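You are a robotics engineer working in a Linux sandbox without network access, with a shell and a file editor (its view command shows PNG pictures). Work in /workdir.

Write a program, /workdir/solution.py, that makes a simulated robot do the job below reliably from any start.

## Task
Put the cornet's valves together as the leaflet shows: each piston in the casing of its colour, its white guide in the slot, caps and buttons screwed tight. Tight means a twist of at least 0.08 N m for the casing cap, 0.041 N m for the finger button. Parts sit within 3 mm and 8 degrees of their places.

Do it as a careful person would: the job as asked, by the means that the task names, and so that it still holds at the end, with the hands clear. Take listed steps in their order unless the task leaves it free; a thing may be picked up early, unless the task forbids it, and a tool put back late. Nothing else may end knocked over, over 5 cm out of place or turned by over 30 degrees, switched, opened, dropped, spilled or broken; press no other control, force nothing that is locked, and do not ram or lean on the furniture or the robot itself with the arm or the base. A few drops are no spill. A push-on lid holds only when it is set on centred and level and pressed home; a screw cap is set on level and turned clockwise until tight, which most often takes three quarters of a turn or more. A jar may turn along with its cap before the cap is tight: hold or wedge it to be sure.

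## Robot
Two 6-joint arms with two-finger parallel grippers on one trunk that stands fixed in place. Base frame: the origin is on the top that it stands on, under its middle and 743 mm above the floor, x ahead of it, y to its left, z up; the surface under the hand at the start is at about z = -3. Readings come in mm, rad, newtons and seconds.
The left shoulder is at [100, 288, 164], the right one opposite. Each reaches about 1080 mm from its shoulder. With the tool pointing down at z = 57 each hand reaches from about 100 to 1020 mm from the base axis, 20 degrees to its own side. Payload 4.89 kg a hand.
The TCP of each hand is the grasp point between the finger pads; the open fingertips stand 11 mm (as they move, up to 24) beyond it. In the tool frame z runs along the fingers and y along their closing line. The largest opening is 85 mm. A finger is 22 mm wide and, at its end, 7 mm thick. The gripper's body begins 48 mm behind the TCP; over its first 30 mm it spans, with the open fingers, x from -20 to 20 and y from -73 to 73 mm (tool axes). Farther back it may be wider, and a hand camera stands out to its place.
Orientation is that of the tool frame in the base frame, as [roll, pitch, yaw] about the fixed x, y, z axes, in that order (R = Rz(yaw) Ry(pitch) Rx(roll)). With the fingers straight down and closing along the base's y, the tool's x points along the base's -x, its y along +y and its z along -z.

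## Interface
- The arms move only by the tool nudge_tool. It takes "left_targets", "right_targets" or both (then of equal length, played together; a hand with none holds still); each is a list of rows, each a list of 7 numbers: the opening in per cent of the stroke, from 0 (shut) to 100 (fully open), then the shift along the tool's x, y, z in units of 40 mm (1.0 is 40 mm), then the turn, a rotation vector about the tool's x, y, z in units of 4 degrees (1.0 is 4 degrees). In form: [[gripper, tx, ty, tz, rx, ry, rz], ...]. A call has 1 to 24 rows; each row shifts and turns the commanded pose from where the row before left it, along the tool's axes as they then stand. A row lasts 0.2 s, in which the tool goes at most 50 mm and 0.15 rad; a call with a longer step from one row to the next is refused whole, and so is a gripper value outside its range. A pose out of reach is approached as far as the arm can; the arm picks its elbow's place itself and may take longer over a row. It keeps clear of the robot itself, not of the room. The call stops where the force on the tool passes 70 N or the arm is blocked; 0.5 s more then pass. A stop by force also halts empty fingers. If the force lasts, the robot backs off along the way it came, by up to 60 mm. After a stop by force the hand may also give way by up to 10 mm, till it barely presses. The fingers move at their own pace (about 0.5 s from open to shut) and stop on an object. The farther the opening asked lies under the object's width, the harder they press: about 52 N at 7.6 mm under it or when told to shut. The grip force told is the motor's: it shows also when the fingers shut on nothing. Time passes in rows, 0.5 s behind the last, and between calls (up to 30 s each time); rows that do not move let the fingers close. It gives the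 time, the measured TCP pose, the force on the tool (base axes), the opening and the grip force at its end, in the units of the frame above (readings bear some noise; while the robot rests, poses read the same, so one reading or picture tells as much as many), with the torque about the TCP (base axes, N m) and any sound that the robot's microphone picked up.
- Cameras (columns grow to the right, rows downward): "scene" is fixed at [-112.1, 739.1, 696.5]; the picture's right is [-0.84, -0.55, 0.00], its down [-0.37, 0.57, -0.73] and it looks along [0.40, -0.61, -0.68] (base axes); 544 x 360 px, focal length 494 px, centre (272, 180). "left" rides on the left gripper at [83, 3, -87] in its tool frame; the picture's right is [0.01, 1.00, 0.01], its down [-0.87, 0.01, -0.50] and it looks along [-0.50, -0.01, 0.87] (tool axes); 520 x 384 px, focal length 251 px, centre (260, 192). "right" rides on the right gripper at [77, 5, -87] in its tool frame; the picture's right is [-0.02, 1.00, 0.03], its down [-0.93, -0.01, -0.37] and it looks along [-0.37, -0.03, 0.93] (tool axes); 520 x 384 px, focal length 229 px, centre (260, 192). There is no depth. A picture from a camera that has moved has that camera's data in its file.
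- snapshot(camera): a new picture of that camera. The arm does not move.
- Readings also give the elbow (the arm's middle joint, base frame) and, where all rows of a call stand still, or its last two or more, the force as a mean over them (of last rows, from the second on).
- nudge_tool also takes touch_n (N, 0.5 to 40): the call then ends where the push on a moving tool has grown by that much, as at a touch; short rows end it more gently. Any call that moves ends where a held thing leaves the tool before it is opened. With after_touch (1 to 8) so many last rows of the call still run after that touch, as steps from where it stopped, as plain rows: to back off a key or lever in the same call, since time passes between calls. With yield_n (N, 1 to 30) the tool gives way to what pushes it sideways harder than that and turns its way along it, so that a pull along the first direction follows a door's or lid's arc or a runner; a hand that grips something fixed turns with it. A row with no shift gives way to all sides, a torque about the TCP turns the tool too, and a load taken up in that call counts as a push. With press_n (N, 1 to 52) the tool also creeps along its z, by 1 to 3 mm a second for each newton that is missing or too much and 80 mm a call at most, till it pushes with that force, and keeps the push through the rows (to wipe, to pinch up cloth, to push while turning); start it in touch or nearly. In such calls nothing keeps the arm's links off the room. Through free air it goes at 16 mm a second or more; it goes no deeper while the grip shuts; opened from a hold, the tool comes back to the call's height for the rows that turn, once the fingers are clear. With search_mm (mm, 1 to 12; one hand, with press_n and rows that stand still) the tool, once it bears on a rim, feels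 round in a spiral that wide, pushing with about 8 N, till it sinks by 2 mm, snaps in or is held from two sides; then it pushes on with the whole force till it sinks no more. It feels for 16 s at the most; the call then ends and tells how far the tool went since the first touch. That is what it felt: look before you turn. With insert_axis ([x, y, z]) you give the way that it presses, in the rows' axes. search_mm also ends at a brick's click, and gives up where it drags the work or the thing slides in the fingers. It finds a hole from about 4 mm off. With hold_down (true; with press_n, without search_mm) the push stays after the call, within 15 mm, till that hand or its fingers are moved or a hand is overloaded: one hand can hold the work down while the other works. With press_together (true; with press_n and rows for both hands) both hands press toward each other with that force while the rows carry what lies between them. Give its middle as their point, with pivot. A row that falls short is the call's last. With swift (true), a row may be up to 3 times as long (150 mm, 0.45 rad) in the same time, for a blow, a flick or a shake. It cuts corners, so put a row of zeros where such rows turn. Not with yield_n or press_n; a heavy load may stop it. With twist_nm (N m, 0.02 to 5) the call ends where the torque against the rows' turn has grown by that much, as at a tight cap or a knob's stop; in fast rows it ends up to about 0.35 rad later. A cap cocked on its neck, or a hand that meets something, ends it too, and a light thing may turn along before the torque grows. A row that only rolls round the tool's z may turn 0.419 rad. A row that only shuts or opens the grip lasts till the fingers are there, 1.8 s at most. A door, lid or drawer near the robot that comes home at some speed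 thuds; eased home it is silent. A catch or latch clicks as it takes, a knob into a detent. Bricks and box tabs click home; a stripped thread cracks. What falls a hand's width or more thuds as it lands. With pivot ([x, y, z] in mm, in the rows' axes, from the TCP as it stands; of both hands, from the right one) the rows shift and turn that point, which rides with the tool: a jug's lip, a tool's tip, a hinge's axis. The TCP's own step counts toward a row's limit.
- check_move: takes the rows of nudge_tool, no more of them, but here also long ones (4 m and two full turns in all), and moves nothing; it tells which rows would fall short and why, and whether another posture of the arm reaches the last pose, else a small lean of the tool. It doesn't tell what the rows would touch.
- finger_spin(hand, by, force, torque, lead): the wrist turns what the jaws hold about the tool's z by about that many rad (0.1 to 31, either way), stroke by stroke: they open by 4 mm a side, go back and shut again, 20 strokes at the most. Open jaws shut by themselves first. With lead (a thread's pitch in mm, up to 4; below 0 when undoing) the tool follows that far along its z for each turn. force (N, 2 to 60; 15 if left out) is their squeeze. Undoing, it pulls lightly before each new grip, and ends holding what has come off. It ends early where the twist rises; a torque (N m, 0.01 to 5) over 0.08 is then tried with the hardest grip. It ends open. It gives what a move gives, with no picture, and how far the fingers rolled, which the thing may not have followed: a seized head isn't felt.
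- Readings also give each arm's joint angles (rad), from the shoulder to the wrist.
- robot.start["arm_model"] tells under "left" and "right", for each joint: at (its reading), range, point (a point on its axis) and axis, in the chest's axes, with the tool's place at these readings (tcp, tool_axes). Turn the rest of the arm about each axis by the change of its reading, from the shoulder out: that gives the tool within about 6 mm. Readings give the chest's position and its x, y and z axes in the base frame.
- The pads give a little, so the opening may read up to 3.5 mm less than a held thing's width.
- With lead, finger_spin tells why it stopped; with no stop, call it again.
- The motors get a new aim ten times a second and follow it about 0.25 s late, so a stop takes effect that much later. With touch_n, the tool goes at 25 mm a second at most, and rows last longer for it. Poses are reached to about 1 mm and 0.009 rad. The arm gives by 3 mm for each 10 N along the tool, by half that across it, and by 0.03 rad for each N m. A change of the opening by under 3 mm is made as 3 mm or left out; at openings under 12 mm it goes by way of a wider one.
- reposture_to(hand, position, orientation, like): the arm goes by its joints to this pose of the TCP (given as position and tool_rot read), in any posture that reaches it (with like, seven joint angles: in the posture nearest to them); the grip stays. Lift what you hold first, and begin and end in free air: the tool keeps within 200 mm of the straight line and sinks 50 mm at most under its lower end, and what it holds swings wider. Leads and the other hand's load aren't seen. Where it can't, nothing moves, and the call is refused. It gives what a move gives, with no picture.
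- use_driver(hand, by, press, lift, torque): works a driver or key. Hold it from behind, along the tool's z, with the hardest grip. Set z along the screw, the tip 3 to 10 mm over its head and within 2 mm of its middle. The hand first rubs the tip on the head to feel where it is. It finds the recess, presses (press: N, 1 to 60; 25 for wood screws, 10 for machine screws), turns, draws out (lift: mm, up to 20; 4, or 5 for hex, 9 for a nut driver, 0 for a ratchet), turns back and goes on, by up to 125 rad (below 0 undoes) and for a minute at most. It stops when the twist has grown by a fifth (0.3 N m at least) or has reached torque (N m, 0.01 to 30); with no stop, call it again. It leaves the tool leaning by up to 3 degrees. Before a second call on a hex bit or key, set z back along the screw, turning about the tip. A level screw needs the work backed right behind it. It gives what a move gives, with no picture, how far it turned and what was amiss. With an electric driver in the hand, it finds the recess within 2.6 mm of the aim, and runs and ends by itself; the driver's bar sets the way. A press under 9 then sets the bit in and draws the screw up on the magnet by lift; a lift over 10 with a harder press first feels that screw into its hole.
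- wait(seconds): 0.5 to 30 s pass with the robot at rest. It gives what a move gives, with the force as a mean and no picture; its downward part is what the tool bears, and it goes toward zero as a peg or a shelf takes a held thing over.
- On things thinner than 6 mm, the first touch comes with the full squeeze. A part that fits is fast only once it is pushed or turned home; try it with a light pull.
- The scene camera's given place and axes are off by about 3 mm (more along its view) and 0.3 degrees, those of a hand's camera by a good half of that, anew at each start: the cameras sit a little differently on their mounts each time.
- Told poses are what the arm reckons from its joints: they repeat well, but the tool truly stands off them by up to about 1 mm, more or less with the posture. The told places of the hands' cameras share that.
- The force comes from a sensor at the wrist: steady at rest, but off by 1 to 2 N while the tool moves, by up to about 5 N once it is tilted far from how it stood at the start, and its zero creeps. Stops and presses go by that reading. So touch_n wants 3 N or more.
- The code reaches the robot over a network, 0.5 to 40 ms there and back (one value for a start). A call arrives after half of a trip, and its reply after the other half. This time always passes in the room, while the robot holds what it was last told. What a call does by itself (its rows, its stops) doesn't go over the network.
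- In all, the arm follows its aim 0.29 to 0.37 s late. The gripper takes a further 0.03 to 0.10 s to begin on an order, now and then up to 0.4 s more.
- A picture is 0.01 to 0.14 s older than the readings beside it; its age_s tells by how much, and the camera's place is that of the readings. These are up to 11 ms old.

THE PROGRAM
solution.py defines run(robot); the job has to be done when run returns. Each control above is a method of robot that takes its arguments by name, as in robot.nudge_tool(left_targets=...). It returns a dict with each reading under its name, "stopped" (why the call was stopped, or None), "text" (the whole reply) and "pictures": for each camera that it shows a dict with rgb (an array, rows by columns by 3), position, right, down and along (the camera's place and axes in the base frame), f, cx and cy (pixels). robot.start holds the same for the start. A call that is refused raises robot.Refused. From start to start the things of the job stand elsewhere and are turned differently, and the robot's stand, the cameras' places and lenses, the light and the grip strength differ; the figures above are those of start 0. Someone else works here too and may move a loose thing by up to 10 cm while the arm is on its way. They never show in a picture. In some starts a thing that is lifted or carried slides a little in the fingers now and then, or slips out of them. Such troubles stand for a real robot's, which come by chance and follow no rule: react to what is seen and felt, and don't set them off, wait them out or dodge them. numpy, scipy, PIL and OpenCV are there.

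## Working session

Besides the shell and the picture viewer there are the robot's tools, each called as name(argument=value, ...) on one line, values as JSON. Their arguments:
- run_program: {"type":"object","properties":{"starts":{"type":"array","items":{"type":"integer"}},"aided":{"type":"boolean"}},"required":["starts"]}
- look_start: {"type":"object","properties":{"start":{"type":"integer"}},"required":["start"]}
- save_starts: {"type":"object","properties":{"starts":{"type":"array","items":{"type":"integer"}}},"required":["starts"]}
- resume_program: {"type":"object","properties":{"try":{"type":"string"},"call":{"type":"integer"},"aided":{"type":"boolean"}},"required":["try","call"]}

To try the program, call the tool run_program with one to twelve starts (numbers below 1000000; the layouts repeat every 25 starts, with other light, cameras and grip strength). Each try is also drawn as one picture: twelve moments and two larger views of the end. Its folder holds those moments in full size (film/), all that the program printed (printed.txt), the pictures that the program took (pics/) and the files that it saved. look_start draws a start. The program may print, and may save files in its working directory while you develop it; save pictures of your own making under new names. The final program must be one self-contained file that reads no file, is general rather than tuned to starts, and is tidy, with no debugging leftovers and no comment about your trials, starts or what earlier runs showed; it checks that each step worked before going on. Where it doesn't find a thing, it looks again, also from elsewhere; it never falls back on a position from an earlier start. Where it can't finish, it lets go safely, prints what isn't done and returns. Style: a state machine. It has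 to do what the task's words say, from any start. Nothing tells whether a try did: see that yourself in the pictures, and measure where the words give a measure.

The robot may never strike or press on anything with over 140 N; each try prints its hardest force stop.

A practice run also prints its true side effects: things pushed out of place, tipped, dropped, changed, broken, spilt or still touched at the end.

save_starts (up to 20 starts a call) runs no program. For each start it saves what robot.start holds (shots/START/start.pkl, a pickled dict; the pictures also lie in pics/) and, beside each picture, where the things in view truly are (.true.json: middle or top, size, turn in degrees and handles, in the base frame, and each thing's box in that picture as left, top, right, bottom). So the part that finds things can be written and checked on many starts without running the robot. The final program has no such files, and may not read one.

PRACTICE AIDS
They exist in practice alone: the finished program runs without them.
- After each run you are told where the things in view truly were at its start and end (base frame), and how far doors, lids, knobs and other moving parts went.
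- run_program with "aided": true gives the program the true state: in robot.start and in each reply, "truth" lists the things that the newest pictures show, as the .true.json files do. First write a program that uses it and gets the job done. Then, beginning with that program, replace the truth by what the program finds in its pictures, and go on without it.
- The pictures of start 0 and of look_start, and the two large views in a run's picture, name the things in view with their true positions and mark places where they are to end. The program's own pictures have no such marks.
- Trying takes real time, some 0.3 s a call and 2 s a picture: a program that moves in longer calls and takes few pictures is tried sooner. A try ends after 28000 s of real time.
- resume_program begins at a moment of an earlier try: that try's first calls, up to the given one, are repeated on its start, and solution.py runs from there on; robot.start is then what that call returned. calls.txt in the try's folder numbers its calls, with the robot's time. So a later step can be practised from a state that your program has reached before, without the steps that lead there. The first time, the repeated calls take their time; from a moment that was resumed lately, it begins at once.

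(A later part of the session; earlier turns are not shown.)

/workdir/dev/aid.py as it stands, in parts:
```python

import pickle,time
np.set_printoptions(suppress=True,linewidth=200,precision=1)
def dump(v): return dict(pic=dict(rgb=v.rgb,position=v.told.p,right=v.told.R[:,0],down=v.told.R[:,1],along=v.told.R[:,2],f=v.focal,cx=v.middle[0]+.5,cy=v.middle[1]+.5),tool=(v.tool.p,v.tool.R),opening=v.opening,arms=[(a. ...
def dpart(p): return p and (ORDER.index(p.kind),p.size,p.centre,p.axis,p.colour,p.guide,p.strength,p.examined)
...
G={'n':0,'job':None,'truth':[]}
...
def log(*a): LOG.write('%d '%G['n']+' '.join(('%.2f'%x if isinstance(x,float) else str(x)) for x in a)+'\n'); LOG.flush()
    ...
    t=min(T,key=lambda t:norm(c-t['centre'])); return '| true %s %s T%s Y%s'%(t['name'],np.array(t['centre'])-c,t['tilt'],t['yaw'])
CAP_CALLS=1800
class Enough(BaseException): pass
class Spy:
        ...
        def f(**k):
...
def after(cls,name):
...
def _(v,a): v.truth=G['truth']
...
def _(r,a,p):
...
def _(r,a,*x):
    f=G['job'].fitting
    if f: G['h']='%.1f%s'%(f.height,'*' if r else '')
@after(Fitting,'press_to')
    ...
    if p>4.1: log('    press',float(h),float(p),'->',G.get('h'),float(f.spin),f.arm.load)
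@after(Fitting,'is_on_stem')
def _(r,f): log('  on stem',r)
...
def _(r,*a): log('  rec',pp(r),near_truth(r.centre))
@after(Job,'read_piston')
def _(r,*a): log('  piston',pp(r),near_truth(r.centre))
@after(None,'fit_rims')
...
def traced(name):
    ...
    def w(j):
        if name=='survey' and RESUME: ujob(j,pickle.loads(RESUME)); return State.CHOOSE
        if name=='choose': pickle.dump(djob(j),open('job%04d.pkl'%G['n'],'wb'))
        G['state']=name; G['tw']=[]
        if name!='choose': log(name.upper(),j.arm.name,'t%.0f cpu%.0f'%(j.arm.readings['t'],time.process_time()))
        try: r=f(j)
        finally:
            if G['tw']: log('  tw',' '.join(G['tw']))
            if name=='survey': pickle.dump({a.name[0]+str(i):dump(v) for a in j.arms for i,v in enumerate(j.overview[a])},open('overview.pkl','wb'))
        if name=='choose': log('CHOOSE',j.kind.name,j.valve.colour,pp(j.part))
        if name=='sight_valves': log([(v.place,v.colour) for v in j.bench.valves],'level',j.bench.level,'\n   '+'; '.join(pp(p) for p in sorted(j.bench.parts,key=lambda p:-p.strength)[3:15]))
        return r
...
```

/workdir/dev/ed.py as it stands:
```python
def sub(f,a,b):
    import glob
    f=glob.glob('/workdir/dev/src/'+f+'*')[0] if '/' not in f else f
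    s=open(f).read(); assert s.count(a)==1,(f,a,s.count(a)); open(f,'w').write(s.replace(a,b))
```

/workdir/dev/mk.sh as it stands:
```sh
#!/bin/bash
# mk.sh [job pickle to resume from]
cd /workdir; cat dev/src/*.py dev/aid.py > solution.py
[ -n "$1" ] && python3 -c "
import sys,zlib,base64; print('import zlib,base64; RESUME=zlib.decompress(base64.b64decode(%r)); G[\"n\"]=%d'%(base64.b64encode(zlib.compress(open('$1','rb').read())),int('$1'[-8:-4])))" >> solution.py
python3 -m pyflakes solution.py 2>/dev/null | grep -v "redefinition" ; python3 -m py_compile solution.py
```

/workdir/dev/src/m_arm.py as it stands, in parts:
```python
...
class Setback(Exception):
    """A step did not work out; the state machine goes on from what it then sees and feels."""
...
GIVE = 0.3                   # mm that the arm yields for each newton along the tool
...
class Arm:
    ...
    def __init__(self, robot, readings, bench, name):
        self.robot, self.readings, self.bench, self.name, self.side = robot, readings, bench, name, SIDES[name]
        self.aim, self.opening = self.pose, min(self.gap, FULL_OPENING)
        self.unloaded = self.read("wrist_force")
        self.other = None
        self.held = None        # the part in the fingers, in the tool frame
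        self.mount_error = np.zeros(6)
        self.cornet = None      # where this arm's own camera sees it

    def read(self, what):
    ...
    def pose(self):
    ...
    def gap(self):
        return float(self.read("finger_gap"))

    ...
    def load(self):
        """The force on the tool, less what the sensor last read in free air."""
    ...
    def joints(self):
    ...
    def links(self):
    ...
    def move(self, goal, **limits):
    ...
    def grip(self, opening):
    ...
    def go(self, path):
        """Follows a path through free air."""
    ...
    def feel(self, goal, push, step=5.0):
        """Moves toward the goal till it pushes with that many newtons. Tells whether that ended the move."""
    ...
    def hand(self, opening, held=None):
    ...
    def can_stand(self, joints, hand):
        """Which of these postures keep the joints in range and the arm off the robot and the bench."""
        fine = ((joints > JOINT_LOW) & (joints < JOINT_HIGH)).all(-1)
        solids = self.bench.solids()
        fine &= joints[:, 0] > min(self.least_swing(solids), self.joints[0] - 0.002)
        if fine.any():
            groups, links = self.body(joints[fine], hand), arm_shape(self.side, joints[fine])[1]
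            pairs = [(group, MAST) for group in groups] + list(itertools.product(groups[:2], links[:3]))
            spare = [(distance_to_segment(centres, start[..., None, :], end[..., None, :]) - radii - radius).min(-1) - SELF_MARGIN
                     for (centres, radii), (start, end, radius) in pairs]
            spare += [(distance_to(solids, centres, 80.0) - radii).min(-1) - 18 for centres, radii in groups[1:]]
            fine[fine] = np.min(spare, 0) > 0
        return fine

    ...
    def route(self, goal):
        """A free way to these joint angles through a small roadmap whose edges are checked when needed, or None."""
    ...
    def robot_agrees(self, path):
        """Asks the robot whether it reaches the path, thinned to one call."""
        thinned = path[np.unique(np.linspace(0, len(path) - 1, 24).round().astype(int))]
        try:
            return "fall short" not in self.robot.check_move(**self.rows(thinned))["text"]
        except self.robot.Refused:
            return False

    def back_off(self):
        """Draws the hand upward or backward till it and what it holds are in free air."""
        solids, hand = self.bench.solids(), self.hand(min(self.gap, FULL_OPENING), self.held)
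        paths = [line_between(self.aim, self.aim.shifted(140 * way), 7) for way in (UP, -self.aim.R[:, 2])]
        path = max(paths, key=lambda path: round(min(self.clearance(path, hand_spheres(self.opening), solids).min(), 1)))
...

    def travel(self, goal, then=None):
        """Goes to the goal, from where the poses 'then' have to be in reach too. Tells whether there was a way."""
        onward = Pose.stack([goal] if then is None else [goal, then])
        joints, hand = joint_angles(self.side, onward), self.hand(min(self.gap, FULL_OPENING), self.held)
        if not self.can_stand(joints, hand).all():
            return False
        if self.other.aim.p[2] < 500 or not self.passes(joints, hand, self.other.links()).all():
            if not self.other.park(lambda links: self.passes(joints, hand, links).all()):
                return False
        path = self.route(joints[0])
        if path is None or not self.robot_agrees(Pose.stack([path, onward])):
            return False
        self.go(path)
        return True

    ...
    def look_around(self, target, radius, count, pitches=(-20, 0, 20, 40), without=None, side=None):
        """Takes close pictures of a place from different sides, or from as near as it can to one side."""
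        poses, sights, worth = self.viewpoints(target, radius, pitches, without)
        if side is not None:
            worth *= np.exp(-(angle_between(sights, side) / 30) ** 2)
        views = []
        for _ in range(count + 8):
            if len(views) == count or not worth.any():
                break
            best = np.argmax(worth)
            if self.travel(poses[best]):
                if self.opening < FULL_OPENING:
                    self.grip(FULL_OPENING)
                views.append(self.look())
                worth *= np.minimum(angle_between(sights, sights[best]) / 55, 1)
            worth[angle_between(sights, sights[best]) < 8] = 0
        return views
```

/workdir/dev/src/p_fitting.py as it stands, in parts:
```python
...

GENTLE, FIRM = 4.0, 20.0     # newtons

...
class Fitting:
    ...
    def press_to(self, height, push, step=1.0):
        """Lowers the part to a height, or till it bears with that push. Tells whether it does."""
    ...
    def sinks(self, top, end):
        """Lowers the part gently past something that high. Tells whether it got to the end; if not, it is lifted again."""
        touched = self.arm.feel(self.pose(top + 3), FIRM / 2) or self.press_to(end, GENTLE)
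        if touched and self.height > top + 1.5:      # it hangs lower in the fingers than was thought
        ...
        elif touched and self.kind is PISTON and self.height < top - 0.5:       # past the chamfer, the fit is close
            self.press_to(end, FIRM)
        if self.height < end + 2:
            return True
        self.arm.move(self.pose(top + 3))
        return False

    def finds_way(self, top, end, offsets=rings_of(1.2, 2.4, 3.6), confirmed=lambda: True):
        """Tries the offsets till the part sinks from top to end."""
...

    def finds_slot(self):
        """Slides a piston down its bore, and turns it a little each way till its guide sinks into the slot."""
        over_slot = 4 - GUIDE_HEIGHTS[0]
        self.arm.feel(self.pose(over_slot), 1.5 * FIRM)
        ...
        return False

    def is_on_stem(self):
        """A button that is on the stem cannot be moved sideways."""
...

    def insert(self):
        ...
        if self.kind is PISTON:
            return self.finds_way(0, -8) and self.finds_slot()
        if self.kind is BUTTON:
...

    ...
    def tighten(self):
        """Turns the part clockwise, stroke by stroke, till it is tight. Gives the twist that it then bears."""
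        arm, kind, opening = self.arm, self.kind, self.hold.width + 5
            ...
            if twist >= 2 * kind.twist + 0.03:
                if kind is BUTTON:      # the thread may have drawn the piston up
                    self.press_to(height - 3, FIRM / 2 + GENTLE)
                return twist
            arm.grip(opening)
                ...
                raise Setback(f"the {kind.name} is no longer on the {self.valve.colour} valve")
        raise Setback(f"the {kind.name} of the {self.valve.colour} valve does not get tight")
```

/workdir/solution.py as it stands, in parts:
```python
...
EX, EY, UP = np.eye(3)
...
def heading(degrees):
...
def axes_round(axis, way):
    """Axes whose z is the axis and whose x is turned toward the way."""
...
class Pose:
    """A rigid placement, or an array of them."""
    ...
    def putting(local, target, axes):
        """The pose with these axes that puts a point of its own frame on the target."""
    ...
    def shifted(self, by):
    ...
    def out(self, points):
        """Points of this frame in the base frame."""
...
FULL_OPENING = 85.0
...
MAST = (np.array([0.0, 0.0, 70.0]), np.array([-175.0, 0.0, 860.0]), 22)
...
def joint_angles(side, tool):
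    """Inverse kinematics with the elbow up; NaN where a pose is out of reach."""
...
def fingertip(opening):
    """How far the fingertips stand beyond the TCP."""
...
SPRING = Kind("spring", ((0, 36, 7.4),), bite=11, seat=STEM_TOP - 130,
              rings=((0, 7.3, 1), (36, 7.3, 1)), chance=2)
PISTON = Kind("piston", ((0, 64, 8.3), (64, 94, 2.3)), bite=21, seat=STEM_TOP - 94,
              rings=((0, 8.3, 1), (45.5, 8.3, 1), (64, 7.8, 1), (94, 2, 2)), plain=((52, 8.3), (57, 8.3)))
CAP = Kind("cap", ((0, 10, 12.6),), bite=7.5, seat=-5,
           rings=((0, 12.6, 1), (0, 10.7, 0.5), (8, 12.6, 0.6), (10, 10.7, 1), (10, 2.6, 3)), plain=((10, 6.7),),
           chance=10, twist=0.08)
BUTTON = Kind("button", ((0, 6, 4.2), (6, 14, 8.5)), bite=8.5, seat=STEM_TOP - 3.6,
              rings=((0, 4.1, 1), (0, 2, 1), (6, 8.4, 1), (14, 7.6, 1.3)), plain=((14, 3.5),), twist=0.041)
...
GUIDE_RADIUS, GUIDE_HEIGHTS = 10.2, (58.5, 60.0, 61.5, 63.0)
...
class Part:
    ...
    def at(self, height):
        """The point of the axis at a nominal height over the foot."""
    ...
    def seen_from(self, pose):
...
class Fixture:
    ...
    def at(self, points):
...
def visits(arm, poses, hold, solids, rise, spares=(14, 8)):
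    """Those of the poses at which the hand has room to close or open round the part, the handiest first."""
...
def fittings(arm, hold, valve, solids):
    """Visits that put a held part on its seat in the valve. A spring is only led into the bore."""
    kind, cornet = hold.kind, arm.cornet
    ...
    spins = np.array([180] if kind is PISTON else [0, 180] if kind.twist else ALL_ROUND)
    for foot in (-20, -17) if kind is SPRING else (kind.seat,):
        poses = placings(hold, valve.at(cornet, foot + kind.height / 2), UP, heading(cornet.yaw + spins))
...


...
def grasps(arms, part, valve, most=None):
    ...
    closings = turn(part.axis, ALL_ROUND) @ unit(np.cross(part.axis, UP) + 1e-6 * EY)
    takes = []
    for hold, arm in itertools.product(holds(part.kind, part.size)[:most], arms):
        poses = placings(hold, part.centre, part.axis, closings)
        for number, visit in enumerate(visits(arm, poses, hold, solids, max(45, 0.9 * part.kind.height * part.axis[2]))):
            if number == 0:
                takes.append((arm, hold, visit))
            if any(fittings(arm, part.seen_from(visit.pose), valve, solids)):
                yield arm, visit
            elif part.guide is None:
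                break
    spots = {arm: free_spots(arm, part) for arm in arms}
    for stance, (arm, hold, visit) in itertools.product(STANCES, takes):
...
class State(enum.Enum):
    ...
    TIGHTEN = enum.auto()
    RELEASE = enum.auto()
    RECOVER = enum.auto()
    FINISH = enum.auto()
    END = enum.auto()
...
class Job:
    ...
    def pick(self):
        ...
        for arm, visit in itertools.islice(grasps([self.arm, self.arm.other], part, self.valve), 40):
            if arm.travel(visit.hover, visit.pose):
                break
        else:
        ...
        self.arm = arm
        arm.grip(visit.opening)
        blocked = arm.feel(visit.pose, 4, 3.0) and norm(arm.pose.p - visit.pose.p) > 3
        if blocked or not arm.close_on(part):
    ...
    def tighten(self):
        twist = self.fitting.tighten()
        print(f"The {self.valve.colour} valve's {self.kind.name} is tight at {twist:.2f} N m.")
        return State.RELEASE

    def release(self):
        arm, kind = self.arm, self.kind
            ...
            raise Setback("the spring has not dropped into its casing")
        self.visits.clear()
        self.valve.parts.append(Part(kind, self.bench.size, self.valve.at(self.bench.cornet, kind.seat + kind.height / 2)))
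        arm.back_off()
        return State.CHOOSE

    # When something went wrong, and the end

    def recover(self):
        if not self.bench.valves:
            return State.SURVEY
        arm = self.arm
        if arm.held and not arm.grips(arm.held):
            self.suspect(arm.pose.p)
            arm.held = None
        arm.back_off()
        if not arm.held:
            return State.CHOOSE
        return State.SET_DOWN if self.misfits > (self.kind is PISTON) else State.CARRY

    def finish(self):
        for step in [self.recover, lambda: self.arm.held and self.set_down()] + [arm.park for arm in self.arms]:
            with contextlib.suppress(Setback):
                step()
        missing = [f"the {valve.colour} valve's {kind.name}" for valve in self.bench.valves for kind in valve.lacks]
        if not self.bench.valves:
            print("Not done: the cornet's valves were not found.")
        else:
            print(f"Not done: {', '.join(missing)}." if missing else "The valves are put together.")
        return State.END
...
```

```bash
cd /workdir && cat > /tmp/ed5.py <<'EOF'
exec(open('/workdir/dev/ed.py').read())
sub('c_','bite=21,','bite=28,')
sub('m_','''            pairs = [(group, MAST) for group in groups] + list(itertools.product(groups[:2], links[:3]))''',
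'''            *post, thickness = self.other.links()[0]
            pairs = [*itertools.product(groups, (MAST, (*post, thickness + 5))), *itertools.product(groups[:2], links[:3])]''')
sub('m_','''    def travel(self, goal, then=None):''','''    def travel(self, goal, then=None, opening=None):''')
sub('m_','''        joints, hand = joint_angles(self.side, onward), self.hand(min(self.gap, FULL_OPENING), self.held)
''','''        joints, hand = joint_angles(self.side, onward), self.hand(self.gap if opening is None else opening, self.held)
''')
sub('m_','''        path = self.route(joints[0])
''','''        if opening is not None and opening < self.opening:
            self.grip(opening)
        path = self.route(joints[0])
''')
sub('m_','''            return False
        self.go(path)
        return True
''','''            return False
        self.go(path)
        if opening is not None and opening > self.opening:
            self.grip(opening)
        return True
''')
sub('m_','''            if self.travel(poses[best]):
                if self.opening < FULL_OPENING:
                    self.grip(FULL_OPENING)
''','''            if self.travel(poses[best], opening=FULL_OPENING):
''')
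sub('m_','return float(self.read("finger_gap"))','return float(np.clip(self.read("finger_gap"), 0, FULL_OPENING))')
s=open('/workdir/dev/src/m_arm.py').read().replace('min(self.gap, FULL_OPENING)','self.gap'); open('/workdir/dev/src/m_arm.py','w').write(s)
sub('z_','''            if arm.travel(visit.hover, visit.pose):
                break''','''            if arm.travel(visit.hover, visit.pose, visit.opening):
                break''')
sub('z_','''        arm.grip(visit.opening)
        blocked''','''        blocked''')
sub('n_','''    for foot in (-20, -17) if kind is SPRING else (kind.seat,):''','''    for foot in {SPRING: (-20, -17), PISTON: (-61,)}.get(kind, (kind.seat,)):''')
sub('n_','''"""Visits that put a held part on its seat in the valve. A spring is only led into the bore."""''','''"""Visits that bring a held part as near to its seat in the valve as the fingers can."""''')
sub('n_','''        for number, visit in enumerate(visits(arm, poses, hold, solids, max(45, 0.9 * part.kind.height * part.axis[2]))):
            if number == 0:
                takes.append((arm, hold, visit))
            if any(fittings(arm, part.seen_from(visit.pose), valve, solids)):
                yield arm, visit
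            elif part.guide is None:
                break
''','''        for number, visit in enumerate(visits(arm, poses, hold, solids, rise, (8,) if part.kind is PISTON else (14, 8))):
            if number == 0:
                takes.append((arm, hold, visit))
            fits = any(fittings(arm, part.seen_from(visit.pose), valve, solids))
            if fits:
                yield arm, visit
            if part.guide is None and (not fits or number == 2):
                break
''')
sub('n_','''    takes = []
''','''    rise, takes = max(45, 0.9 * part.kind.height * part.size * part.axis[2]), []
''')
s=open('/workdir/dev/src/p_fitting.py').read()
a=s.index('    def finds_slot'); b=s.index('    def is_on_stem')
s=s[:a]+'''    def slide_to(self, height, spin):
        """Moves a piston along its bore. A close fit lets it turn only meanwhile."""
        self.spin = spin
        self.arm.feel(self.pose(height), HARD)
        self.offset = self.offset + GIVE / 2 * self.arm.load * [1, 1, 0]

    def finds_slot(self):
        """Slides a piston down, turned a little farther each time, till its guide sinks into the slot."""
        on_rim = -GUIDE_HEIGHTS[0]
        for spin in (0, 5, -5, 10, -10, 15, -15, 20, -20):
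            self.slide_to(on_rim + 35, (self.spin + spin) / 2)
            self.slide_to(on_rim + 4, spin)
            self.press_to(on_rim - 8, max(self.arm.load[2], 0) + FIRM / 2)
            if self.height < on_rim - 4.5:
                return True
        return False

'''+s[b:]
open('/workdir/dev/src/p_fitting.py','w').write(s)
sub('p_','GENTLE, FIRM = 4.0, 20.0 ','GENTLE, FIRM, HARD = 4.0, 20.0, 40.0 ')
sub('p_','''            self.press_to(end, FIRM)
''','''            self.press_to(end, FIRM)
            if end + 2 < self.height < top - 2.5:
                self.press_to(end, HARD)
''')
sub('p_','self.finds_way(0, -8) and','self.finds_way(0, -10) and')
sub('p_','''                if kind is BUTTON:      # the thread may have drawn the piston up
                    self.press_to(height - 3, FIRM / 2 + GENTLE)
''','')
sub('p_','''        raise Setback(f"the {kind.name} of the {self.valve.colour} valve does not get tight")''','''        arm.held = self.hold
        return None''')
sub('p_','Gives the twist that it then bears."""','Gives the twist that it then bears, or None."""')
sub('z_','''        twist = self.fitting.tighten()
''','''        twist = self.fitting.tighten()
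        if not twist:
            self.misfits += 1
            raise Setback(f"the {self.kind.name} of the {self.valve.colour} valve does not get tight")
''')
sub('z_','''        self.visits.clear()
''','')
sub('z_','''        arm.back_off()
        return State.CHOOSE

''','''        arm.back_off()
        return State.CHECK

    def check(self):
        """Presses on the fitted part with the fingertips, which seats a piston and tells how high the part sits."""
        arm, kind = self.arm, self.kind
        if kind is not SPRING:
            opening = 13.0 if kind is CAP else 0.0
            on_top = Pose.putting((0, 0 if opening else 3.5, fingertip(opening)), self.valve.at(arm.cornet, kind.seat + kind.height),
                                  axes_round(-UP, self.fitting.visit.pose.R[:, 0]))
            if arm.travel(on_top.shifted(22 * UP), on_top, opening):
                for push in (FIRM / 2, HARD):
                    arm.feel(on_top.shifted(-(GIVE * push + 4) * UP), push, 1.5)
                    proud = arm.pose.p[2] - on_top.p[2]
                    if proud < 1.5:
                        break
                arm.move(on_top.shifted(25 * UP))
                if proud > 3:
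                    self.part = replace(self.part, centre=self.valve.parts.pop().centre + proud * UP, axis=UP,
                                        guide=heading(arm.cornet.yaw + 180) if kind is PISTON else None)
                    self.bench.parts.append(self.part)
                    return State.PICK
        self.visits.clear()
        return State.CHOOSE

''')
sub('z_','''    RELEASE = enum.auto()
''','''    RELEASE = enum.auto()
    CHECK = enum.auto()
''')
A='/workdir/dev/aid.py'
sub(A,"    if f: G['h']","    if G['state']=='check': j=G['job']; log('   proud',(a.pose.out([0,0,fingertip(a.opening)])-j.valve.at(a.cornet,j.kind.seat+j.kind.height))[2],r,a.load,a.gap)\n    if f: G['h']")
sub(A,"@after(Fitting,'is_on_stem')","@after(Fitting,'slide_to')\ndef _(r,f,h,p): log('    slide',G.get('h'),float(p),f.arm.load,f.offset)\n@after(Fitting,'is_on_stem')")
EOF
python3 /tmp/ed5.py && python3 dev/t2.py | cut -c1-150 | grep -v Part; dev/mk.sh runs/032_start27/job0227.pkl; echo "CAP_CALLS=520" >> solution.py
```

```text
40
right [118.5  293.33  40.9 ] [-0.17  0.04 -0.98] -15.0 [False False] [0, 0, 0, 0, 0, 0, 0, 0, 0, 0, 0, 0, 0, 0, 1, 0, 1, 1, 1, 1]
right [118.   292.61  39.86] [-0.15  0.09 -0.98] -30.0 [ True  True] [0, 0, 0, 0, 1, 0, 1, 1, 1, 1, 0, 0, 0, 0, 1, 0, 1, 1, 1, 1]
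right [119.02 290.43  40.55] [-0.12  0.12 -0.98] -45.0 [ True  True] [0, 0, 0, 0, 1, 0, 1, 1, 1, 1, 0, 0, 0, 0, 1, 0, 1, 1, 1, 1]
right [118.94 293.21  43.5 ] [-0.17  0.04 -0.98] -15.0 [False False] [0, 0, 0, 0, 0, 0, 0, 0, 0, 0, 0, 0, 0, 0, 1, 0, 1, 1, 1, 1]
right [119.71 291.62  39.51] [-0.15  0.09 -0.98] -30.0 [ True  True] [0, 0, 0, 0, 1, 0, 1, 1, 1, 1, 0, 0, 0, 0, 1, 0, 1, 1, 1, 1]
right [115.55 293.02  40.21] [-0.04  0.17 -0.98] -75.0 [ True  True] [0, 0, 0, 0, 0, 0, 1, 1, 1, 1, 0, 0, 0, 0, 1, 0, 1, 1, 1, 1]
left [118.56 288.44  40.02] [-0.17  0.3  -0.94] -60.0 [ True  True] [1, 1, 1, 1, 1, 1, 1, 1, 1, 1, 1, 1, 1, 1, 1, 1, 1, 1, 1, 1]
right [121.57 290.55  40.2 ] [-0.15  0.09 -0.98] -30.0 [ True  True] [0, 0, 0, 0, 1, 0, 1, 1, 1, 1, 0, 0, 0, 0, 1, 0, 1, 1, 1, 1]
right [120.69 291.06  39.03] [-0.3   0.17 -0.94] -30.0 [ True  True] [0, 0, 0, 0, 1, 0, 1, 1, 1, 1, 0, 0, 0, 0, 1, 0, 1, 1, 1, 1]
right [120.85 292.7   43.16] [-0.17  0.04 -0.98] -15.0 [False False] [0, 0, 0, 0, 0, 0, 0, 0, 0, 0, 0, 0, 0, 0, 1, 0, 1, 1, 1, 1]
[(1, True), (1, True), (1, True), (1, True), (1, True), (1, True), (1, True), (1, True), (1, True), (1, True)]
40
right [ 52.62 279.64  43.37] [-0.12  0.12 -0.98] -45.0 [False False] [0, 0, 0, 0, 0, 0, 0, 0, 0, 0, 0, 0, 0, 0, 0, 0, 0, 1, 1, 1]
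right [ 51.88 279.22  42.72] [-0.09  0.15 -0.98] -60.0 [ True  True] [0, 0, 0, 0, 0, 0, 0, 1, 1, 1, 0, 0, 0, 0, 0, 0, 0, 1, 1, 1]
right [ 51.65 276.88  43.03] [-0.04  0.17 -0.98] -75.0 [ True  True] [0, 0, 0, 0, 0, 0, 0, 1, 1, 1, 0, 0, 0, 0, 0, 0, 0, 1, 1, 1]
right [ 53.93 278.33  42.37] [-0.12  0.12 -0.98] -45.0 [False False] [0, 0, 0, 0, 0, 0, 0, 1, 1, 1, 0, 0, 0, 0, 0, 0, 0, 1, 1, 1]
right [ 50.89 280.92  43.06] [-0.09  0.15 -0.98] -60.0 [ True  True] [0, 0, 0, 0, 0, 0, 0, 1, 1, 1, 0, 0, 0, 0, 0, 0, 0, 1, 1, 1]
right [ 51.28 278.28  46.36] [-0.04  0.17 -0.98] -75.0 [ True  True] [0, 0, 0, 0, 0, 0, 0, 1, 1, 1, 0, 0, 0, 0, 0, 0, 0, 1, 1, 1]
left [ 51.97 275.69  42.51] [-0.09  0.33 -0.94] -75.0 [ True  True] [1, 1, 1, 1, 1, 1, 1, 1, 1, 1, 1, 1, 1, 1, 1, 1, 1, 1, 1, 1]
right [ 54.73 277.53  41.89] [-0.24  0.24 -0.94] -45.0 [ True  True] [0, 0, 0, 0, 0, 0, 1, 1, 1, 1, 0, 0, 0, 0, 0, 0, 1, 1, 1, 1]
left [ 48.66 275.91  41.89] [ 0.09  0.33 -0.94] -105.0 [False  True] [1, 1, 1, 1, 1, 1, 1, 1, 1, 1, 1, 1, 1, 1, 1, 1, 1, 1, 1, 1]
right [ 49.84 282.43  44.07] [-0.12  0.12 -0.98] -45.0 [False False] [0, 0, 0, 0, 0, 0, 0, 0, 0, 0, 0, 0, 0, 0, 0, 0, 0, 1, 1, 1]
[(1, True), (1, True), (1, True), (1, True), (1, True), (0, False), (1, True), (1, True), (1, True), (1, True)]
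```

resume_program(try="runs/032_start27", call=227, aided=true)

```text
start 27: the program ran to its end; ended at 1001 s after 293 calls; force stops 0; side effects: cornet cap2 is still touched; picture: runs/034_start27/film.png
truly, at the start (base frame, mm): red piston middle [230.0, 252.0, 58.0], turned -50.0 degrees; green piston middle [285.0, 258.0, 58.0], turned -135.0 degrees; valve spring middle [327.0, 83.0, 17.0], turned 172.0 degrees; blue piston middle [176.0, 248.0, 58.0], turned -65.0 degrees; casing cap middle [88.0, -69.0, 4.0], turned -60.0 degrees; casing cap middle [487.0, -402.0, 4.0], turned 127.0 degrees; finger button middle [373.0, -427.0, 7.0], turned 82.0 degrees; casing cap middle [380.0, 53.0, 4.0], turned -71.0 degrees; leaflet middle [529.0, 37.0, 132.0], turned -87.0 degrees
truly, at the end (base frame, mm): red piston middle [213.0, -31.0, 112.0], turned -85.0 degrees; green piston middle [215.0, -58.0, 112.0], turned -87.0 degrees; blue piston middle [217.0, -85.0, 112.0], turned -83.0 degrees; casing cap middle [214.0, -31.0, 133.0], turned 124.0 degrees; finger button middle [318.0, -346.0, 15.0], turned -76.0 degrees; casing cap middle [218.0, -84.0, 135.0], turned -124.0 degrees; casing cap middle [380.0, 53.0, 4.0], turned -71.0 degrees; finger button middle [155.0, -166.0, 8.0], turned -85.0 degrees; leaflet middle [529.0, 37.0, 132.0], turned -87.0 degrees
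CALL CAP
```

```bash
cd /workdir && cat > dev/lg.sh <<'EOF'
#!/bin/bash
# compact log
for d in "$@"; do echo == $d; cut -c1-150 $d/log.txt | grep  "piston piston\|hand piston\|press\|slide\|sinks\|!!\|SET_D\|SEARCH\|STOP\|stem False\|proud\|close False.* [0-9]*\.[0-9]* [1-9]" | sed 's/ 0.00 / /; s/-> \[0. 0. 0.\]//' | awk '/sinks False/{printf "%s ",$7; next}{print}'; done
EOF
chmod +x dev/lg.sh; dev/lg.sh runs/034*
```

```text
== runs/034_start27
270   piston piston[175.9 247.2  57.3] T0 s28 blue g-158 | true blue piston [0.1 0.8 0.7] T0 Y-65.0
281   hand piston[ 0.5  0.  44.8] T180 s28 blue g22  miss [-0.2  0.2  0.4] | true blue piston [0.2 1.1 1.9] T0 Y-83.0
284     press -10.00 20.00 -> -8.4 [-1.2  0.  18.8]
284   sinks True to -10.00 at -8.4 [0. 0.] [-1.2  0.  18.8]
285     slide -14.0 [-2.   0.  22.2] [-0.3  0.   0. ]
286     slide -43.9 [-2.7  1.4 23. ] [-0.7  0.2  0. ]
287     press -66.50 33.00 -> -65.6 [-3.1  1.  22.7]
293    proud 2.96 True [-0.1 -0.2  1. ] 0.00
294    proud -0.84 False [-4.4  5.3 35. ] 0.00
316   piston piston[231.4 251.9  57.8] T0 s37 red g-143 | true red piston [-1.4  0.1  0.2] T0 Y-50.0
327   hand piston[-0.3 -0.  44.1] T179 s37 red g-38  miss [-0.2  0.4 -0.1] | true red piston [-0.6  0.6  0.7] T0 Y-83.0
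330     press -10.00 20.00 -> -11.4 [ 0.8  1.2 13.8]
330   sinks True to -10.00 at -11.4 [0. 0.] [ 0.8  1.2 13.8]
331     slide -18.2 [ 0.3  1.8 14.1] [0.  0.3 0. ]
332     slide -48.6 [ 1.3  1.1 14.3] [0.2 0.4 0. ]
333     press -66.50 24.30 -> -57.5* [0.3 0.  1.5]
334     slide -24.4 2.50 [ 1.1 -0.8 -6.7] [0.4 0.3 0. ]
335     slide -46.3 5.00 [ 0.8  1.  14.3] [0.5 0.5 0. ]
336     press -66.50 24.30 -> -57.1* 5.00 [ 0.6 -0.5 -3.2]
337     slide -24.5 [ 0.5 -0.4 -6.5] [0.6 0.4 0. ]
338     slide -46.1 -5.00 [-0.9  0.8 14.2] [0.5 0.5 0. ]
339     press -66.50 24.20 -> -65.5 -5.00 [-0.1  1.7 15.4]
345    proud 2.76 True [ 0.7 -0.4  1.1] 0.00
346    proud -0.94 False [-4.8  6.3 35.6] 0.00
370   piston piston[285.7 255.9  58.1] T0 s33 green g131 | true green piston [-0.7  2.1 -0.1] T0 Y-135.0
381   hand piston[-0.1  0.  43.9] T179 s33 green g49  miss [0.6 0.7 0.3] | true green piston [-0.6  0.9 -0. ] T0 Y-86.0
384     press -10.00 20.00 -> -8.2* [ 0.3 -0.7  0.7]
384   sinks True to -10.00 at -8.2* [0. 0.] [ 0.3 -0.7  0.7]
385     slide -15.6 [-0.9  1.7 20.3] [-0.1  0.3  0. ]
386     slide -46.0 [ 0.3  1.1 20.7] [-0.1  0.4  0. ]
387     press -66.50 30.70 -> -65.4 [-2.9  3.  27.6]
393    proud 2.66 True [0.  0.3 0.8] 0.00
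394    proud -0.74 False [-4.2  8.1 37.1] 0.00
426   sinks True to 13.90 at 12.2 [0. 0.] [ 0.2 -0.3  0.8]
428   sinks True to -5.00 at -3.4* [0. 0.] [0.3 1.1 2.1]
482 !! The red valve's cap is tight at 0.20 N m.
488    proud -0.88 True [0.3 0.2 0.5] 12.90
518   sinks True to 13.90 at 11.9 [0. 0.] [-0.1  0.8  1.1]
520   sinks True to -5.00 at -3.5* [0. 0.] [0.  0.8 0.8]
521 !! CALL CAP
```

```bash
cd /workdir && python3 - <<'EOF'
exec(open('/workdir/dev/ed.py').read())
A='/workdir/dev/aid.py'
sub(A,"@after(Job,'read_piston')\ndef _(r,*a): log(","@after(None,'guide_profile')\ndef _(r,V,p): G['gv']=V\n@after(Job,'read_piston')\ndef _(r,*a): pickle.dump(dict(views=[dump(v) for v in G.pop('gv')],part=dpart(r)),open('guide%04d.pkl'%G['n'],'wb')); log(")
sub(A,"'t%.0f cpu%.0f'%(j.arm.readings['t'],time.process_time())","'t%.0f cpu%.0f mem%d'%(j.arm.readings['t'],time.process_time(),resource.getrusage(0).ru_maxrss//1000)")
sub(A,"import pickle,time","import pickle,time,resource")
sub(A,"CAP_CALLS=1800","CAP_CALLS=1600")
EOF
dev/mk.sh; df -h /workdir | tail -1; du -sh runs
```

```text
/dev/vda        252G  4.9G   77G   6% /
3.5G	runs
```

run_program(starts=[33,43,30,34,62,31,32,35,52], aided=true)

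```text
start 33: the program ran to its end; ended at 1865 s after 1062 calls; force stops 0; side effects: none; picture: runs/035_start33/film.png
truly, at the start (base frame, mm): red piston middle [236.0, 265.0, 45.0], turned -50.0 degrees; valve spring middle [305.0, 112.0, 7.0], turned -111.0 degrees; green piston middle [287.0, 271.0, 45.0], turned -135.0 degrees; valve spring middle [479.0, 228.0, 7.0], turned -56.0 degrees; blue piston middle [185.0, 260.0, 45.0], turned -65.0 degrees; casing cap middle [267.0, -307.0, 3.0], turned 77.0 degrees; casing cap middle [53.0, -133.0, -5.0], turned 99.0 degrees; casing cap middle [106.0, -43.0, -5.0], turned 0.0 degrees; leaflet middle [505.0, -32.0, 123.0], turned -93.0 degrees
truly, at the end (base frame, mm): casing cap middle [224.0, -18.0, 115.0], turned -123.0 degrees; finger button middle [224.0, -18.0, 141.0], turned -19.0 degrees; casing cap middle [226.0, -43.0, 115.0], turned 34.0 degrees; finger button middle [226.0, -43.0, 141.0], turned -97.0 degrees; casing cap middle [229.0, -68.0, 115.0], turned -151.0 degrees; finger button middle [229.0, -68.0, 141.0], turned 153.0 degrees
Setback: the button is not where it was seen.
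The valves are put together.

start 43: the program ran to its end; ended at 1716 s after 981 calls; force stops 0; side effects: none; picture: runs/035_start43/film.png
truly, at the start (base frame, mm): red piston middle [312.0, 279.0, 50.0], turned -59.0 degrees; valve spring middle [480.0, 314.0, 10.0], turned -177.0 degrees; green piston middle [367.0, 277.0, 50.0], turned -144.0 degrees; valve spring middle [403.0, 137.0, 10.0], turned -122.0 degrees; blue piston middle [257.0, 283.0, 50.0], turned -74.0 degrees; casing cap middle [560.0, -308.0, -3.0], turned 6.0 degrees; finger button middle [309.0, -316.0, 7.0], turned 73.0 degrees; leaflet middle [535.0, -5.0, 124.0], turned -95.0 degrees
truly, at the end (base frame, mm): casing cap middle [254.0, 2.0, 125.0], turned 59.0 degrees; finger button middle [252.0, -25.0, 152.0], turned 6.0 degrees; casing cap middle [250.0, -51.0, 125.0], turned -178.0 degrees; finger button middle [254.0, 2.0, 152.0], turned 170.0 degrees; casing cap middle [252.0, -24.0, 125.0], turned 159.0 degrees; finger button middle [251.0, -51.0, 152.0], turned -120.0 degrees
The valves are put together.

start 30: the program ran to its end; ended at 2177 s after 1125 calls; force stops 0; side effects: none; picture: runs/035_start30/film.png
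truly, at the start (base frame, mm): valve spring middle [335.0, 426.0, 11.0], turned -67.0 degrees; red piston middle [279.0, 307.0, 54.0], turned -52.0 degrees; green piston middle [220.0, 305.0, 54.0], turned -137.0 degrees; blue piston middle [338.0, 310.0, 54.0], turned -67.0 degrees; casing cap middle [124.0, -97.0, -3.0], turned -121.0 degrees; finger button middle [432.0, -207.0, -1.0], turned -150.0 degrees; casing cap middle [230.0, -339.0, 5.0], turned -77.0 degrees; finger button middle [427.0, -360.0, 1.0], turned 76.0 degrees; casing cap middle [347.0, -218.0, 2.0], turned -66.0 degrees; leaflet middle [564.0, 125.0, 124.0], turned -84.0 degrees
truly, at the end (base frame, mm): casing cap middle [255.0, -33.0, 134.0], turned -27.0 degrees; finger button middle [252.0, 24.0, 164.0], turned -53.0 degrees; casing cap middle [252.0, 25.0, 134.0], turned 2.0 degrees; finger button middle [253.0, -4.0, 164.0], turned -35.0 degrees; casing cap middle [253.0, -4.0, 134.0], turned 154.0 degrees; finger button middle [255.0, -33.0, 164.0], turned 148.0 degrees
Setback: the right arm was stopped on its way: stopped in row 9 (right hand): the held thing left the tool; the commanded pose is now the measured one.
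The valves are put together.

start 34: the program ran to its end; ended at 2433 s after 1427 calls; force stops 0; side effects: none; picture: runs/035_start34/film.png
truly, at the start (base frame, mm): valve spring middle [347.0, 114.0, 11.0], turned -169.0 degrees; red piston middle [311.0, 362.0, 50.0], turned -55.0 degrees; valve spring middle [370.0, 443.0, 11.0], turned -166.0 degrees; green piston middle [257.0, 363.0, 50.0], turned -140.0 degrees; valve spring middle [122.0, 84.0, 11.0], turned 45.0 degrees; blue piston middle [204.0, 362.0, 50.0], turned -70.0 degrees; casing cap middle [146.0, -338.0, -2.0], turned -42.0 degrees; finger button middle [286.0, -201.0, 9.0], turned -73.0 degrees; casing cap middle [321.0, -388.0, -2.0], turned -9.0 degrees; finger button middle [380.0, -116.0, 0.0], turned -93.0 degrees; casing cap middle [81.0, -63.0, -2.0], turned 122.0 degrees; finger button middle [304.0, 38.0, 0.0], turned -92.0 degrees; leaflet middle [487.0, 133.0, 126.0], turned -89.0 degrees
truly, at the end (base frame, mm): casing cap middle [220.0, 29.0, 123.0], turned -118.0 degrees; finger button middle [286.0, -201.0, 9.0], turned -73.0 degrees; casing cap middle [220.0, 55.0, 123.0], turned 34.0 degrees; finger button middle [220.0, 81.0, 150.0], turned -132.0 degrees; casing cap middle [220.0, 81.0, 123.0], turned 17.0 degrees; finger button middle [220.0, 29.0, 150.0], turned -76.0 degrees
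Not done: the green valve's button.

start 62: the program ran to its end; ended at 1977 s after 1054 calls; force stops 0; side effects: none; picture: runs/035_start62/film.png
truly, at the start (base frame, mm): valve spring middle [384.0, 113.0, 11.0], turned -9.0 degrees; red piston middle [183.0, 286.0, 53.0], turned -51.0 degrees; valve spring middle [343.0, 142.0, 11.0], turned -39.0 degrees; green piston middle [239.0, 291.0, 53.0], turned -136.0 degrees; valve spring middle [364.0, -104.0, 11.0], turned 155.0 degrees; blue piston middle [296.0, 294.0, 53.0], turned -66.0 degrees; casing cap middle [379.0, -194.0, -2.0], turned 12.0 degrees; finger button middle [307.0, -325.0, 8.0], turned -154.0 degrees; casing cap middle [112.0, -133.0, -2.0], turned 133.0 degrees; finger button middle [157.0, -234.0, 0.0], turned -169.0 degrees; finger button middle [319.0, -420.0, 0.0], turned -43.0 degrees; leaflet middle [551.0, -24.0, 126.0], turned -76.0 degrees
truly, at the end (base frame, mm): casing cap middle [220.0, -20.0, 130.0], turned -43.0 degrees; finger button middle [219.0, 7.0, 159.0], turned -139.0 degrees; casing cap middle [222.0, -48.0, 130.0], turned 110.0 degrees; finger button middle [220.0, -20.0, 159.0], turned -121.0 degrees; casing cap middle [219.0, 8.0, 130.0], turned 67.0 degrees; finger button middle [222.0, -48.0, 159.0], turned -147.0 degrees
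The valves are put together.

start 31: the program ran to its end; ended at 2394 s after 1361 calls; force stops 0; side effects: none; picture: runs/035_start31/film.png
truly, at the start (base frame, mm): valve spring middle [331.0, 147.0, 8.0], turned -114.0 degrees; red piston middle [235.0, 356.0, 47.0], turned -60.0 degrees; valve spring middle [372.0, 429.0, 8.0], turned -121.0 degrees; green piston middle [340.0, 348.0, 47.0], turned -145.0 degrees; valve spring middle [392.0, 35.0, 8.0], turned 61.0 degrees; blue piston middle [288.0, 352.0, 47.0], turned -75.0 degrees; casing cap middle [374.0, -93.0, -5.0], turned 56.0 degrees; finger button middle [331.0, -90.0, -3.0], turned -142.0 degrees; casing cap middle [305.0, -37.0, -5.0], turned -29.0 degrees; leaflet middle [547.0, -19.0, 123.0], turned -103.0 degrees
truly, at the end (base frame, mm): casing cap middle [223.0, 76.0, 118.0], turned 23.0 degrees; finger button middle [218.0, 24.0, 145.0], turned -31.0 degrees; casing cap middle [218.0, 24.0, 118.0], turned -125.0 degrees; finger button middle [165.0, -139.0, -3.0], turned -83.0 degrees; casing cap middle [220.0, 50.0, 118.0], turned 102.0 degrees; finger button middle [223.0, 75.0, 145.0], turned 166.0 degrees
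Not done: the green valve's button.

start 32: the program ran to its end; ended at 2048 s after 1151 calls; force stops 0; side effects: none; picture: runs/035_start32/film.png
truly, at the start (base frame, mm): valve spring middle [480.0, 222.0, 12.0], turned -178.0 degrees; red piston middle [204.0, 366.0, 52.0], turned -53.0 degrees; valve spring middle [384.0, 14.0, 12.0], turned 80.0 degrees; green piston middle [310.0, 371.0, 52.0], turned -138.0 degrees; valve spring middle [41.0, 221.0, 12.0], turned 14.0 degrees; blue piston middle [258.0, 368.0, 52.0], turned -68.0 degrees; casing cap middle [268.0, -386.0, 0.0], turned -176.0 degrees; finger button middle [379.0, -47.0, 2.0], turned -72.0 degrees; casing cap middle [298.0, -264.0, 8.0], turned -50.0 degrees; finger button middle [245.0, -220.0, 10.0], turned 18.0 degrees; casing cap middle [391.0, -123.0, 0.0], turned 156.0 degrees; leaflet middle [558.0, -21.0, 128.0], turned -92.0 degrees
truly, at the end (base frame, mm): casing cap middle [229.0, 60.0, 124.0], turned 58.0 degrees; finger button middle [230.0, 34.0, 151.0], turned 179.0 degrees; casing cap middle [230.0, 34.0, 124.0], turned -73.0 degrees; finger button middle [229.0, 60.0, 151.0], turned 24.0 degrees; casing cap middle [228.0, 86.0, 124.0], turned 135.0 degrees; finger button middle [228.0, 86.0, 151.0], turned 22.0 degrees
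Setback: the button does not go to its seat in the green valve.
The valves are put together.

start 35: the program ran to its end; ended at 2169 s after 1239 calls; force stops 0; side effects: none; picture: runs/035_start35/film.png
truly, at the start (base frame, mm): valve spring middle [112.0, 44.0, 11.0], turned -94.0 degrees; red piston middle [310.0, 293.0, 54.0], turned -52.0 degrees; green piston middle [251.0, 290.0, 54.0], turned -137.0 degrees; valve spring middle [123.0, 165.0, 11.0], turned 141.0 degrees; blue piston middle [193.0, 286.0, 54.0], turned -67.0 degrees; casing cap middle [271.0, -310.0, 5.0], turned -47.0 degrees; finger button middle [307.0, -392.0, -1.0], turned -55.0 degrees; casing cap middle [531.0, -334.0, -3.0], turned -144.0 degrees; finger button middle [349.0, -248.0, 7.0], turned -75.0 degrees; casing cap middle [281.0, -420.0, -3.0], turned -68.0 degrees; finger button middle [318.0, -35.0, -1.0], turned 27.0 degrees; leaflet middle [516.0, 18.0, 124.0], turned -93.0 degrees
truly, at the end (base frame, mm): green piston middle [227.0, -22.0, 111.0], turned -90.0 degrees; casing cap middle [230.0, -50.0, 133.0], turned 43.0 degrees; finger button middle [307.0, -392.0, -1.0], turned -55.0 degrees; casing cap middle [483.0, -384.0, -3.0], turned -144.0 degrees; finger button middle [349.0, -248.0, 7.0], turned -75.0 degrees; casing cap middle [227.0, 7.0, 133.0], turned -143.0 degrees; finger button middle [318.0, -35.0, -1.0], turned 27.0 degrees
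Setback: the piston's guide was not seen.
Setback: the cap is not where it was seen.
Not done: the red valve's button, the blue valve's button, the green valve's cap, the green valve's button.

start 52: the program ran to its end; ended at 1911 s after 996 calls; force stops 0; side effects: none; picture: runs/035_start52/film.png
truly, at the start (base frame, mm): red piston middle [230.0, 252.0, 58.0], turned -50.0 degrees; green piston middle [285.0, 258.0, 58.0], turned -135.0 degrees; blue piston middle [176.0, 248.0, 58.0], turned -65.0 degrees; casing cap middle [88.0, -69.0, 4.0], turned -60.0 degrees; casing cap middle [487.0, -402.0, 4.0], turned 127.0 degrees; casing cap middle [380.0, 53.0, 4.0], turned -71.0 degrees; leaflet middle [529.0, 37.0, 132.0], turned -87.0 degrees
truly, at the end (base frame, mm): casing cap middle [214.0, -31.0, 133.0], turned 105.0 degrees; finger button middle [218.0, -85.0, 161.0], turned -123.0 degrees; casing cap middle [218.0, -84.0, 133.0], turned 85.0 degrees; finger button middle [214.0, -31.0, 161.0], turned -99.0 degrees; casing cap middle [216.0, -58.0, 133.0], turned 81.0 degrees; finger button middle [216.0, -58.0, 161.0], turned 177.0 degrees
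The valves are put together.
```

```bash
cd /workdir; for s in 31 34 35; do echo == $s; grep -A1 "level" runs/035_start$s/log.txt | tail -1 | cut -c1-600; cut -c1-130 runs/035_start$s/log.txt | grep "SEARCH\|  rec \|views.* [0-3] \[\|!! Set" | tail -32 | sed 's/ t[0-9]* cpu.*//' | awk '/SEARCH/{printf "S "; next}{print}'; done; grep -h "FINISH" runs/035*/log.txt
```

```text
== 31
   cap[305.  -36.   -4.2] T0 s65; cap[374.  -92.   -4.2] T0 s54; cap[ 224.  -188.     3.8] T0 s47; button[331.  -90.   -2.3] T0 s36; spring[392.   35.    8.2] T0 s35; spring[332.  147.    8.2] T0 s34; button[ 165.  -138.    -2.3] T0 s33; button[  99.  -113.    -2.3] T0 s29; spring[372.  427.    8.2] T0 s25; spring[368.  367.    5.7] T90 s9; spring[243.    2.    9.5] T90 s6; spring[237.  -56.    9.5] T90 s6
182   rec spring[331.1 147.3   7.2] T1 s46 | true valve spring [-0.1 -0.3  0.8] T0 Y-114.0
214   rec spring[372.5 429.2   7.2] T0 s49 | true valve spring [-0.5 -0.2  0.8] T0 Y-121.0
395   rec cap[373.6 -92.6  -5.3] T0 s75 | true casing cap [ 0.4 -0.4  0.3] T0 Y56.0
492   rec cap[ 223.2 -188.8    3. ] T1 s58 | true casing cap [ 0.8 -0.2  0. ] T0 Y58.0
589   rec cap[304.6 -36.5  -5.2] T0 s56 | true casing cap [ 0.4 -0.5  0.2] T0 Y-29.0
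720   rec button[  98.  -113.1   -3.4] T1 s40 | true finger button [1.  0.1 0.4] T0 Y-108.0
805   rec button[330.7 -89.5  -3.3] T1 s41 | true finger button [ 0.3 -0.5  0.3] T0 Y-142.0
S S S S S S S S S S S S S S S S S S S S S S S S S == 34
   cap[ 146.  -336.     3.6] T24 s45; cap[ 82. -62.  -1.] T0 s41; button[ 382. -116.    2.] T24 s40; button[304.   40.    0.9] T0 s35; spring[345.  115.   11.6] T0 s32; spring[123.   86.   11.6] T0 s32; spring[370.  443.   11.6] T0 s28; cap[ 320. -384.   -1.] T180 s19; spring[335. 385.   9.] T90 s12; cap[161.  385.    6.3] T90 s9; cap[161.  331.    6.3] T90 s6; spring[251.   23.   23.2] T0 s4
215   rec spring[369.5 442.4  10.8] T0 s48 | true valve spring [0.5 0.6 0.2] T0 Y-166.0
440   rec cap[ 146.4 -338.    -2. ] T0 s30 | true casing cap [-0.4  0.   0. ] T0 Y-42.0
480   rec cap[ 80.4 -62.5  -1.9] T1 s52 | true casing cap [ 0.6 -0.5 -0.1] T0 Y122.0
578   rec cap[ 459.3 -159.    -2. ] T0 s66 | true casing cap [-0.3  0.  -0. ] T0 Y-87.0
672   rec cap[ 321.4 -388.    -2.2] T0 s67 | true casing cap [-0.4  0.   0.2] T0 Y-9.0
800   rec button[ 379.6 -115.9    0. ] T0 s36 | true finger button [ 0.4 -0.1 -0. ] T0 Y-93.0
884   rec button[303.6  38.6   0.3] T0 s38 | true finger button [ 0.4 -0.6 -0.3] T0 Y-92.0
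S S S S S S S S S S S S S S S S S S S S S S S S S == 35
   cap[ 531.  -334.    -2.6] T0 s38; cap[ 281.  -420.    -2.6] T0 s36; spring[112.   44.   11.2] T0 s32; spring[123.  165.   11.2] T0 s30; spring[ 51.  282.   11.2] T0 s23; button[ 306.  -390.    -0.5] T0 s23; button[ 349.  -248.     7.5] T0 s18; cap[ 271.  -306.     5.4] T180 s12; spring[338.  320.    8.4] T90 s8; button[256. 222.  11.] T155 s5; button[199. 220.   8.] T180 s4; button[314. 227.   8.] T180 s4
493   rec cap[ 281.4 -420.1   -3.1] T3 s67 | true casing cap [-0.4  0.1  0.1] T0 Y-68.0
582   rec button[ 348.2 -248.4    7. ] T0 s32 | true finger button [ 0.8  0.4 -0. ] T0 Y-75.0
603   rec cap[ 271.5 -309.4    5.1] T0 s63 | true casing cap [-0.5 -0.6 -0.1] T0 Y-47.0
706   rec button[ 348.6 -248.7    6.9] T0 s34 | true finger button [0.4 0.7 0.1] T0 Y-75.0
S S S S S S S S S S S S S S S 1025   rec button[318.6 -34.5  -1. ] T1 s28 | true finger button [-0.6 -0.5  0. ] T0 Y27.0
S 1061   rec button[318.5 -35.1  -0.9] T0 s27 | true finger button [-0.5  0.1 -0.1] T0 Y27.0
S S S S S S S 1196   views right 3 [  80.  -464.     2.1] | true finger button [227.   72.   -3.1] T0 Y-55.0
S S 1122 FINISH right t2173 cpu138 mem446
1356 FINISH right t2385 cpu109 mem446
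1148 FINISH right t2043 cpu70 mem446
1057 FINISH left t1858 cpu62 mem446
1423 FINISH left t2424 cpu124 mem446
1234 FINISH right t2160 cpu127 mem446
978 FINISH left t1712 cpu56 mem446
993 FINISH right t1907 cpu71 mem446
1051 FINISH left t1972 cpu94 mem446
```

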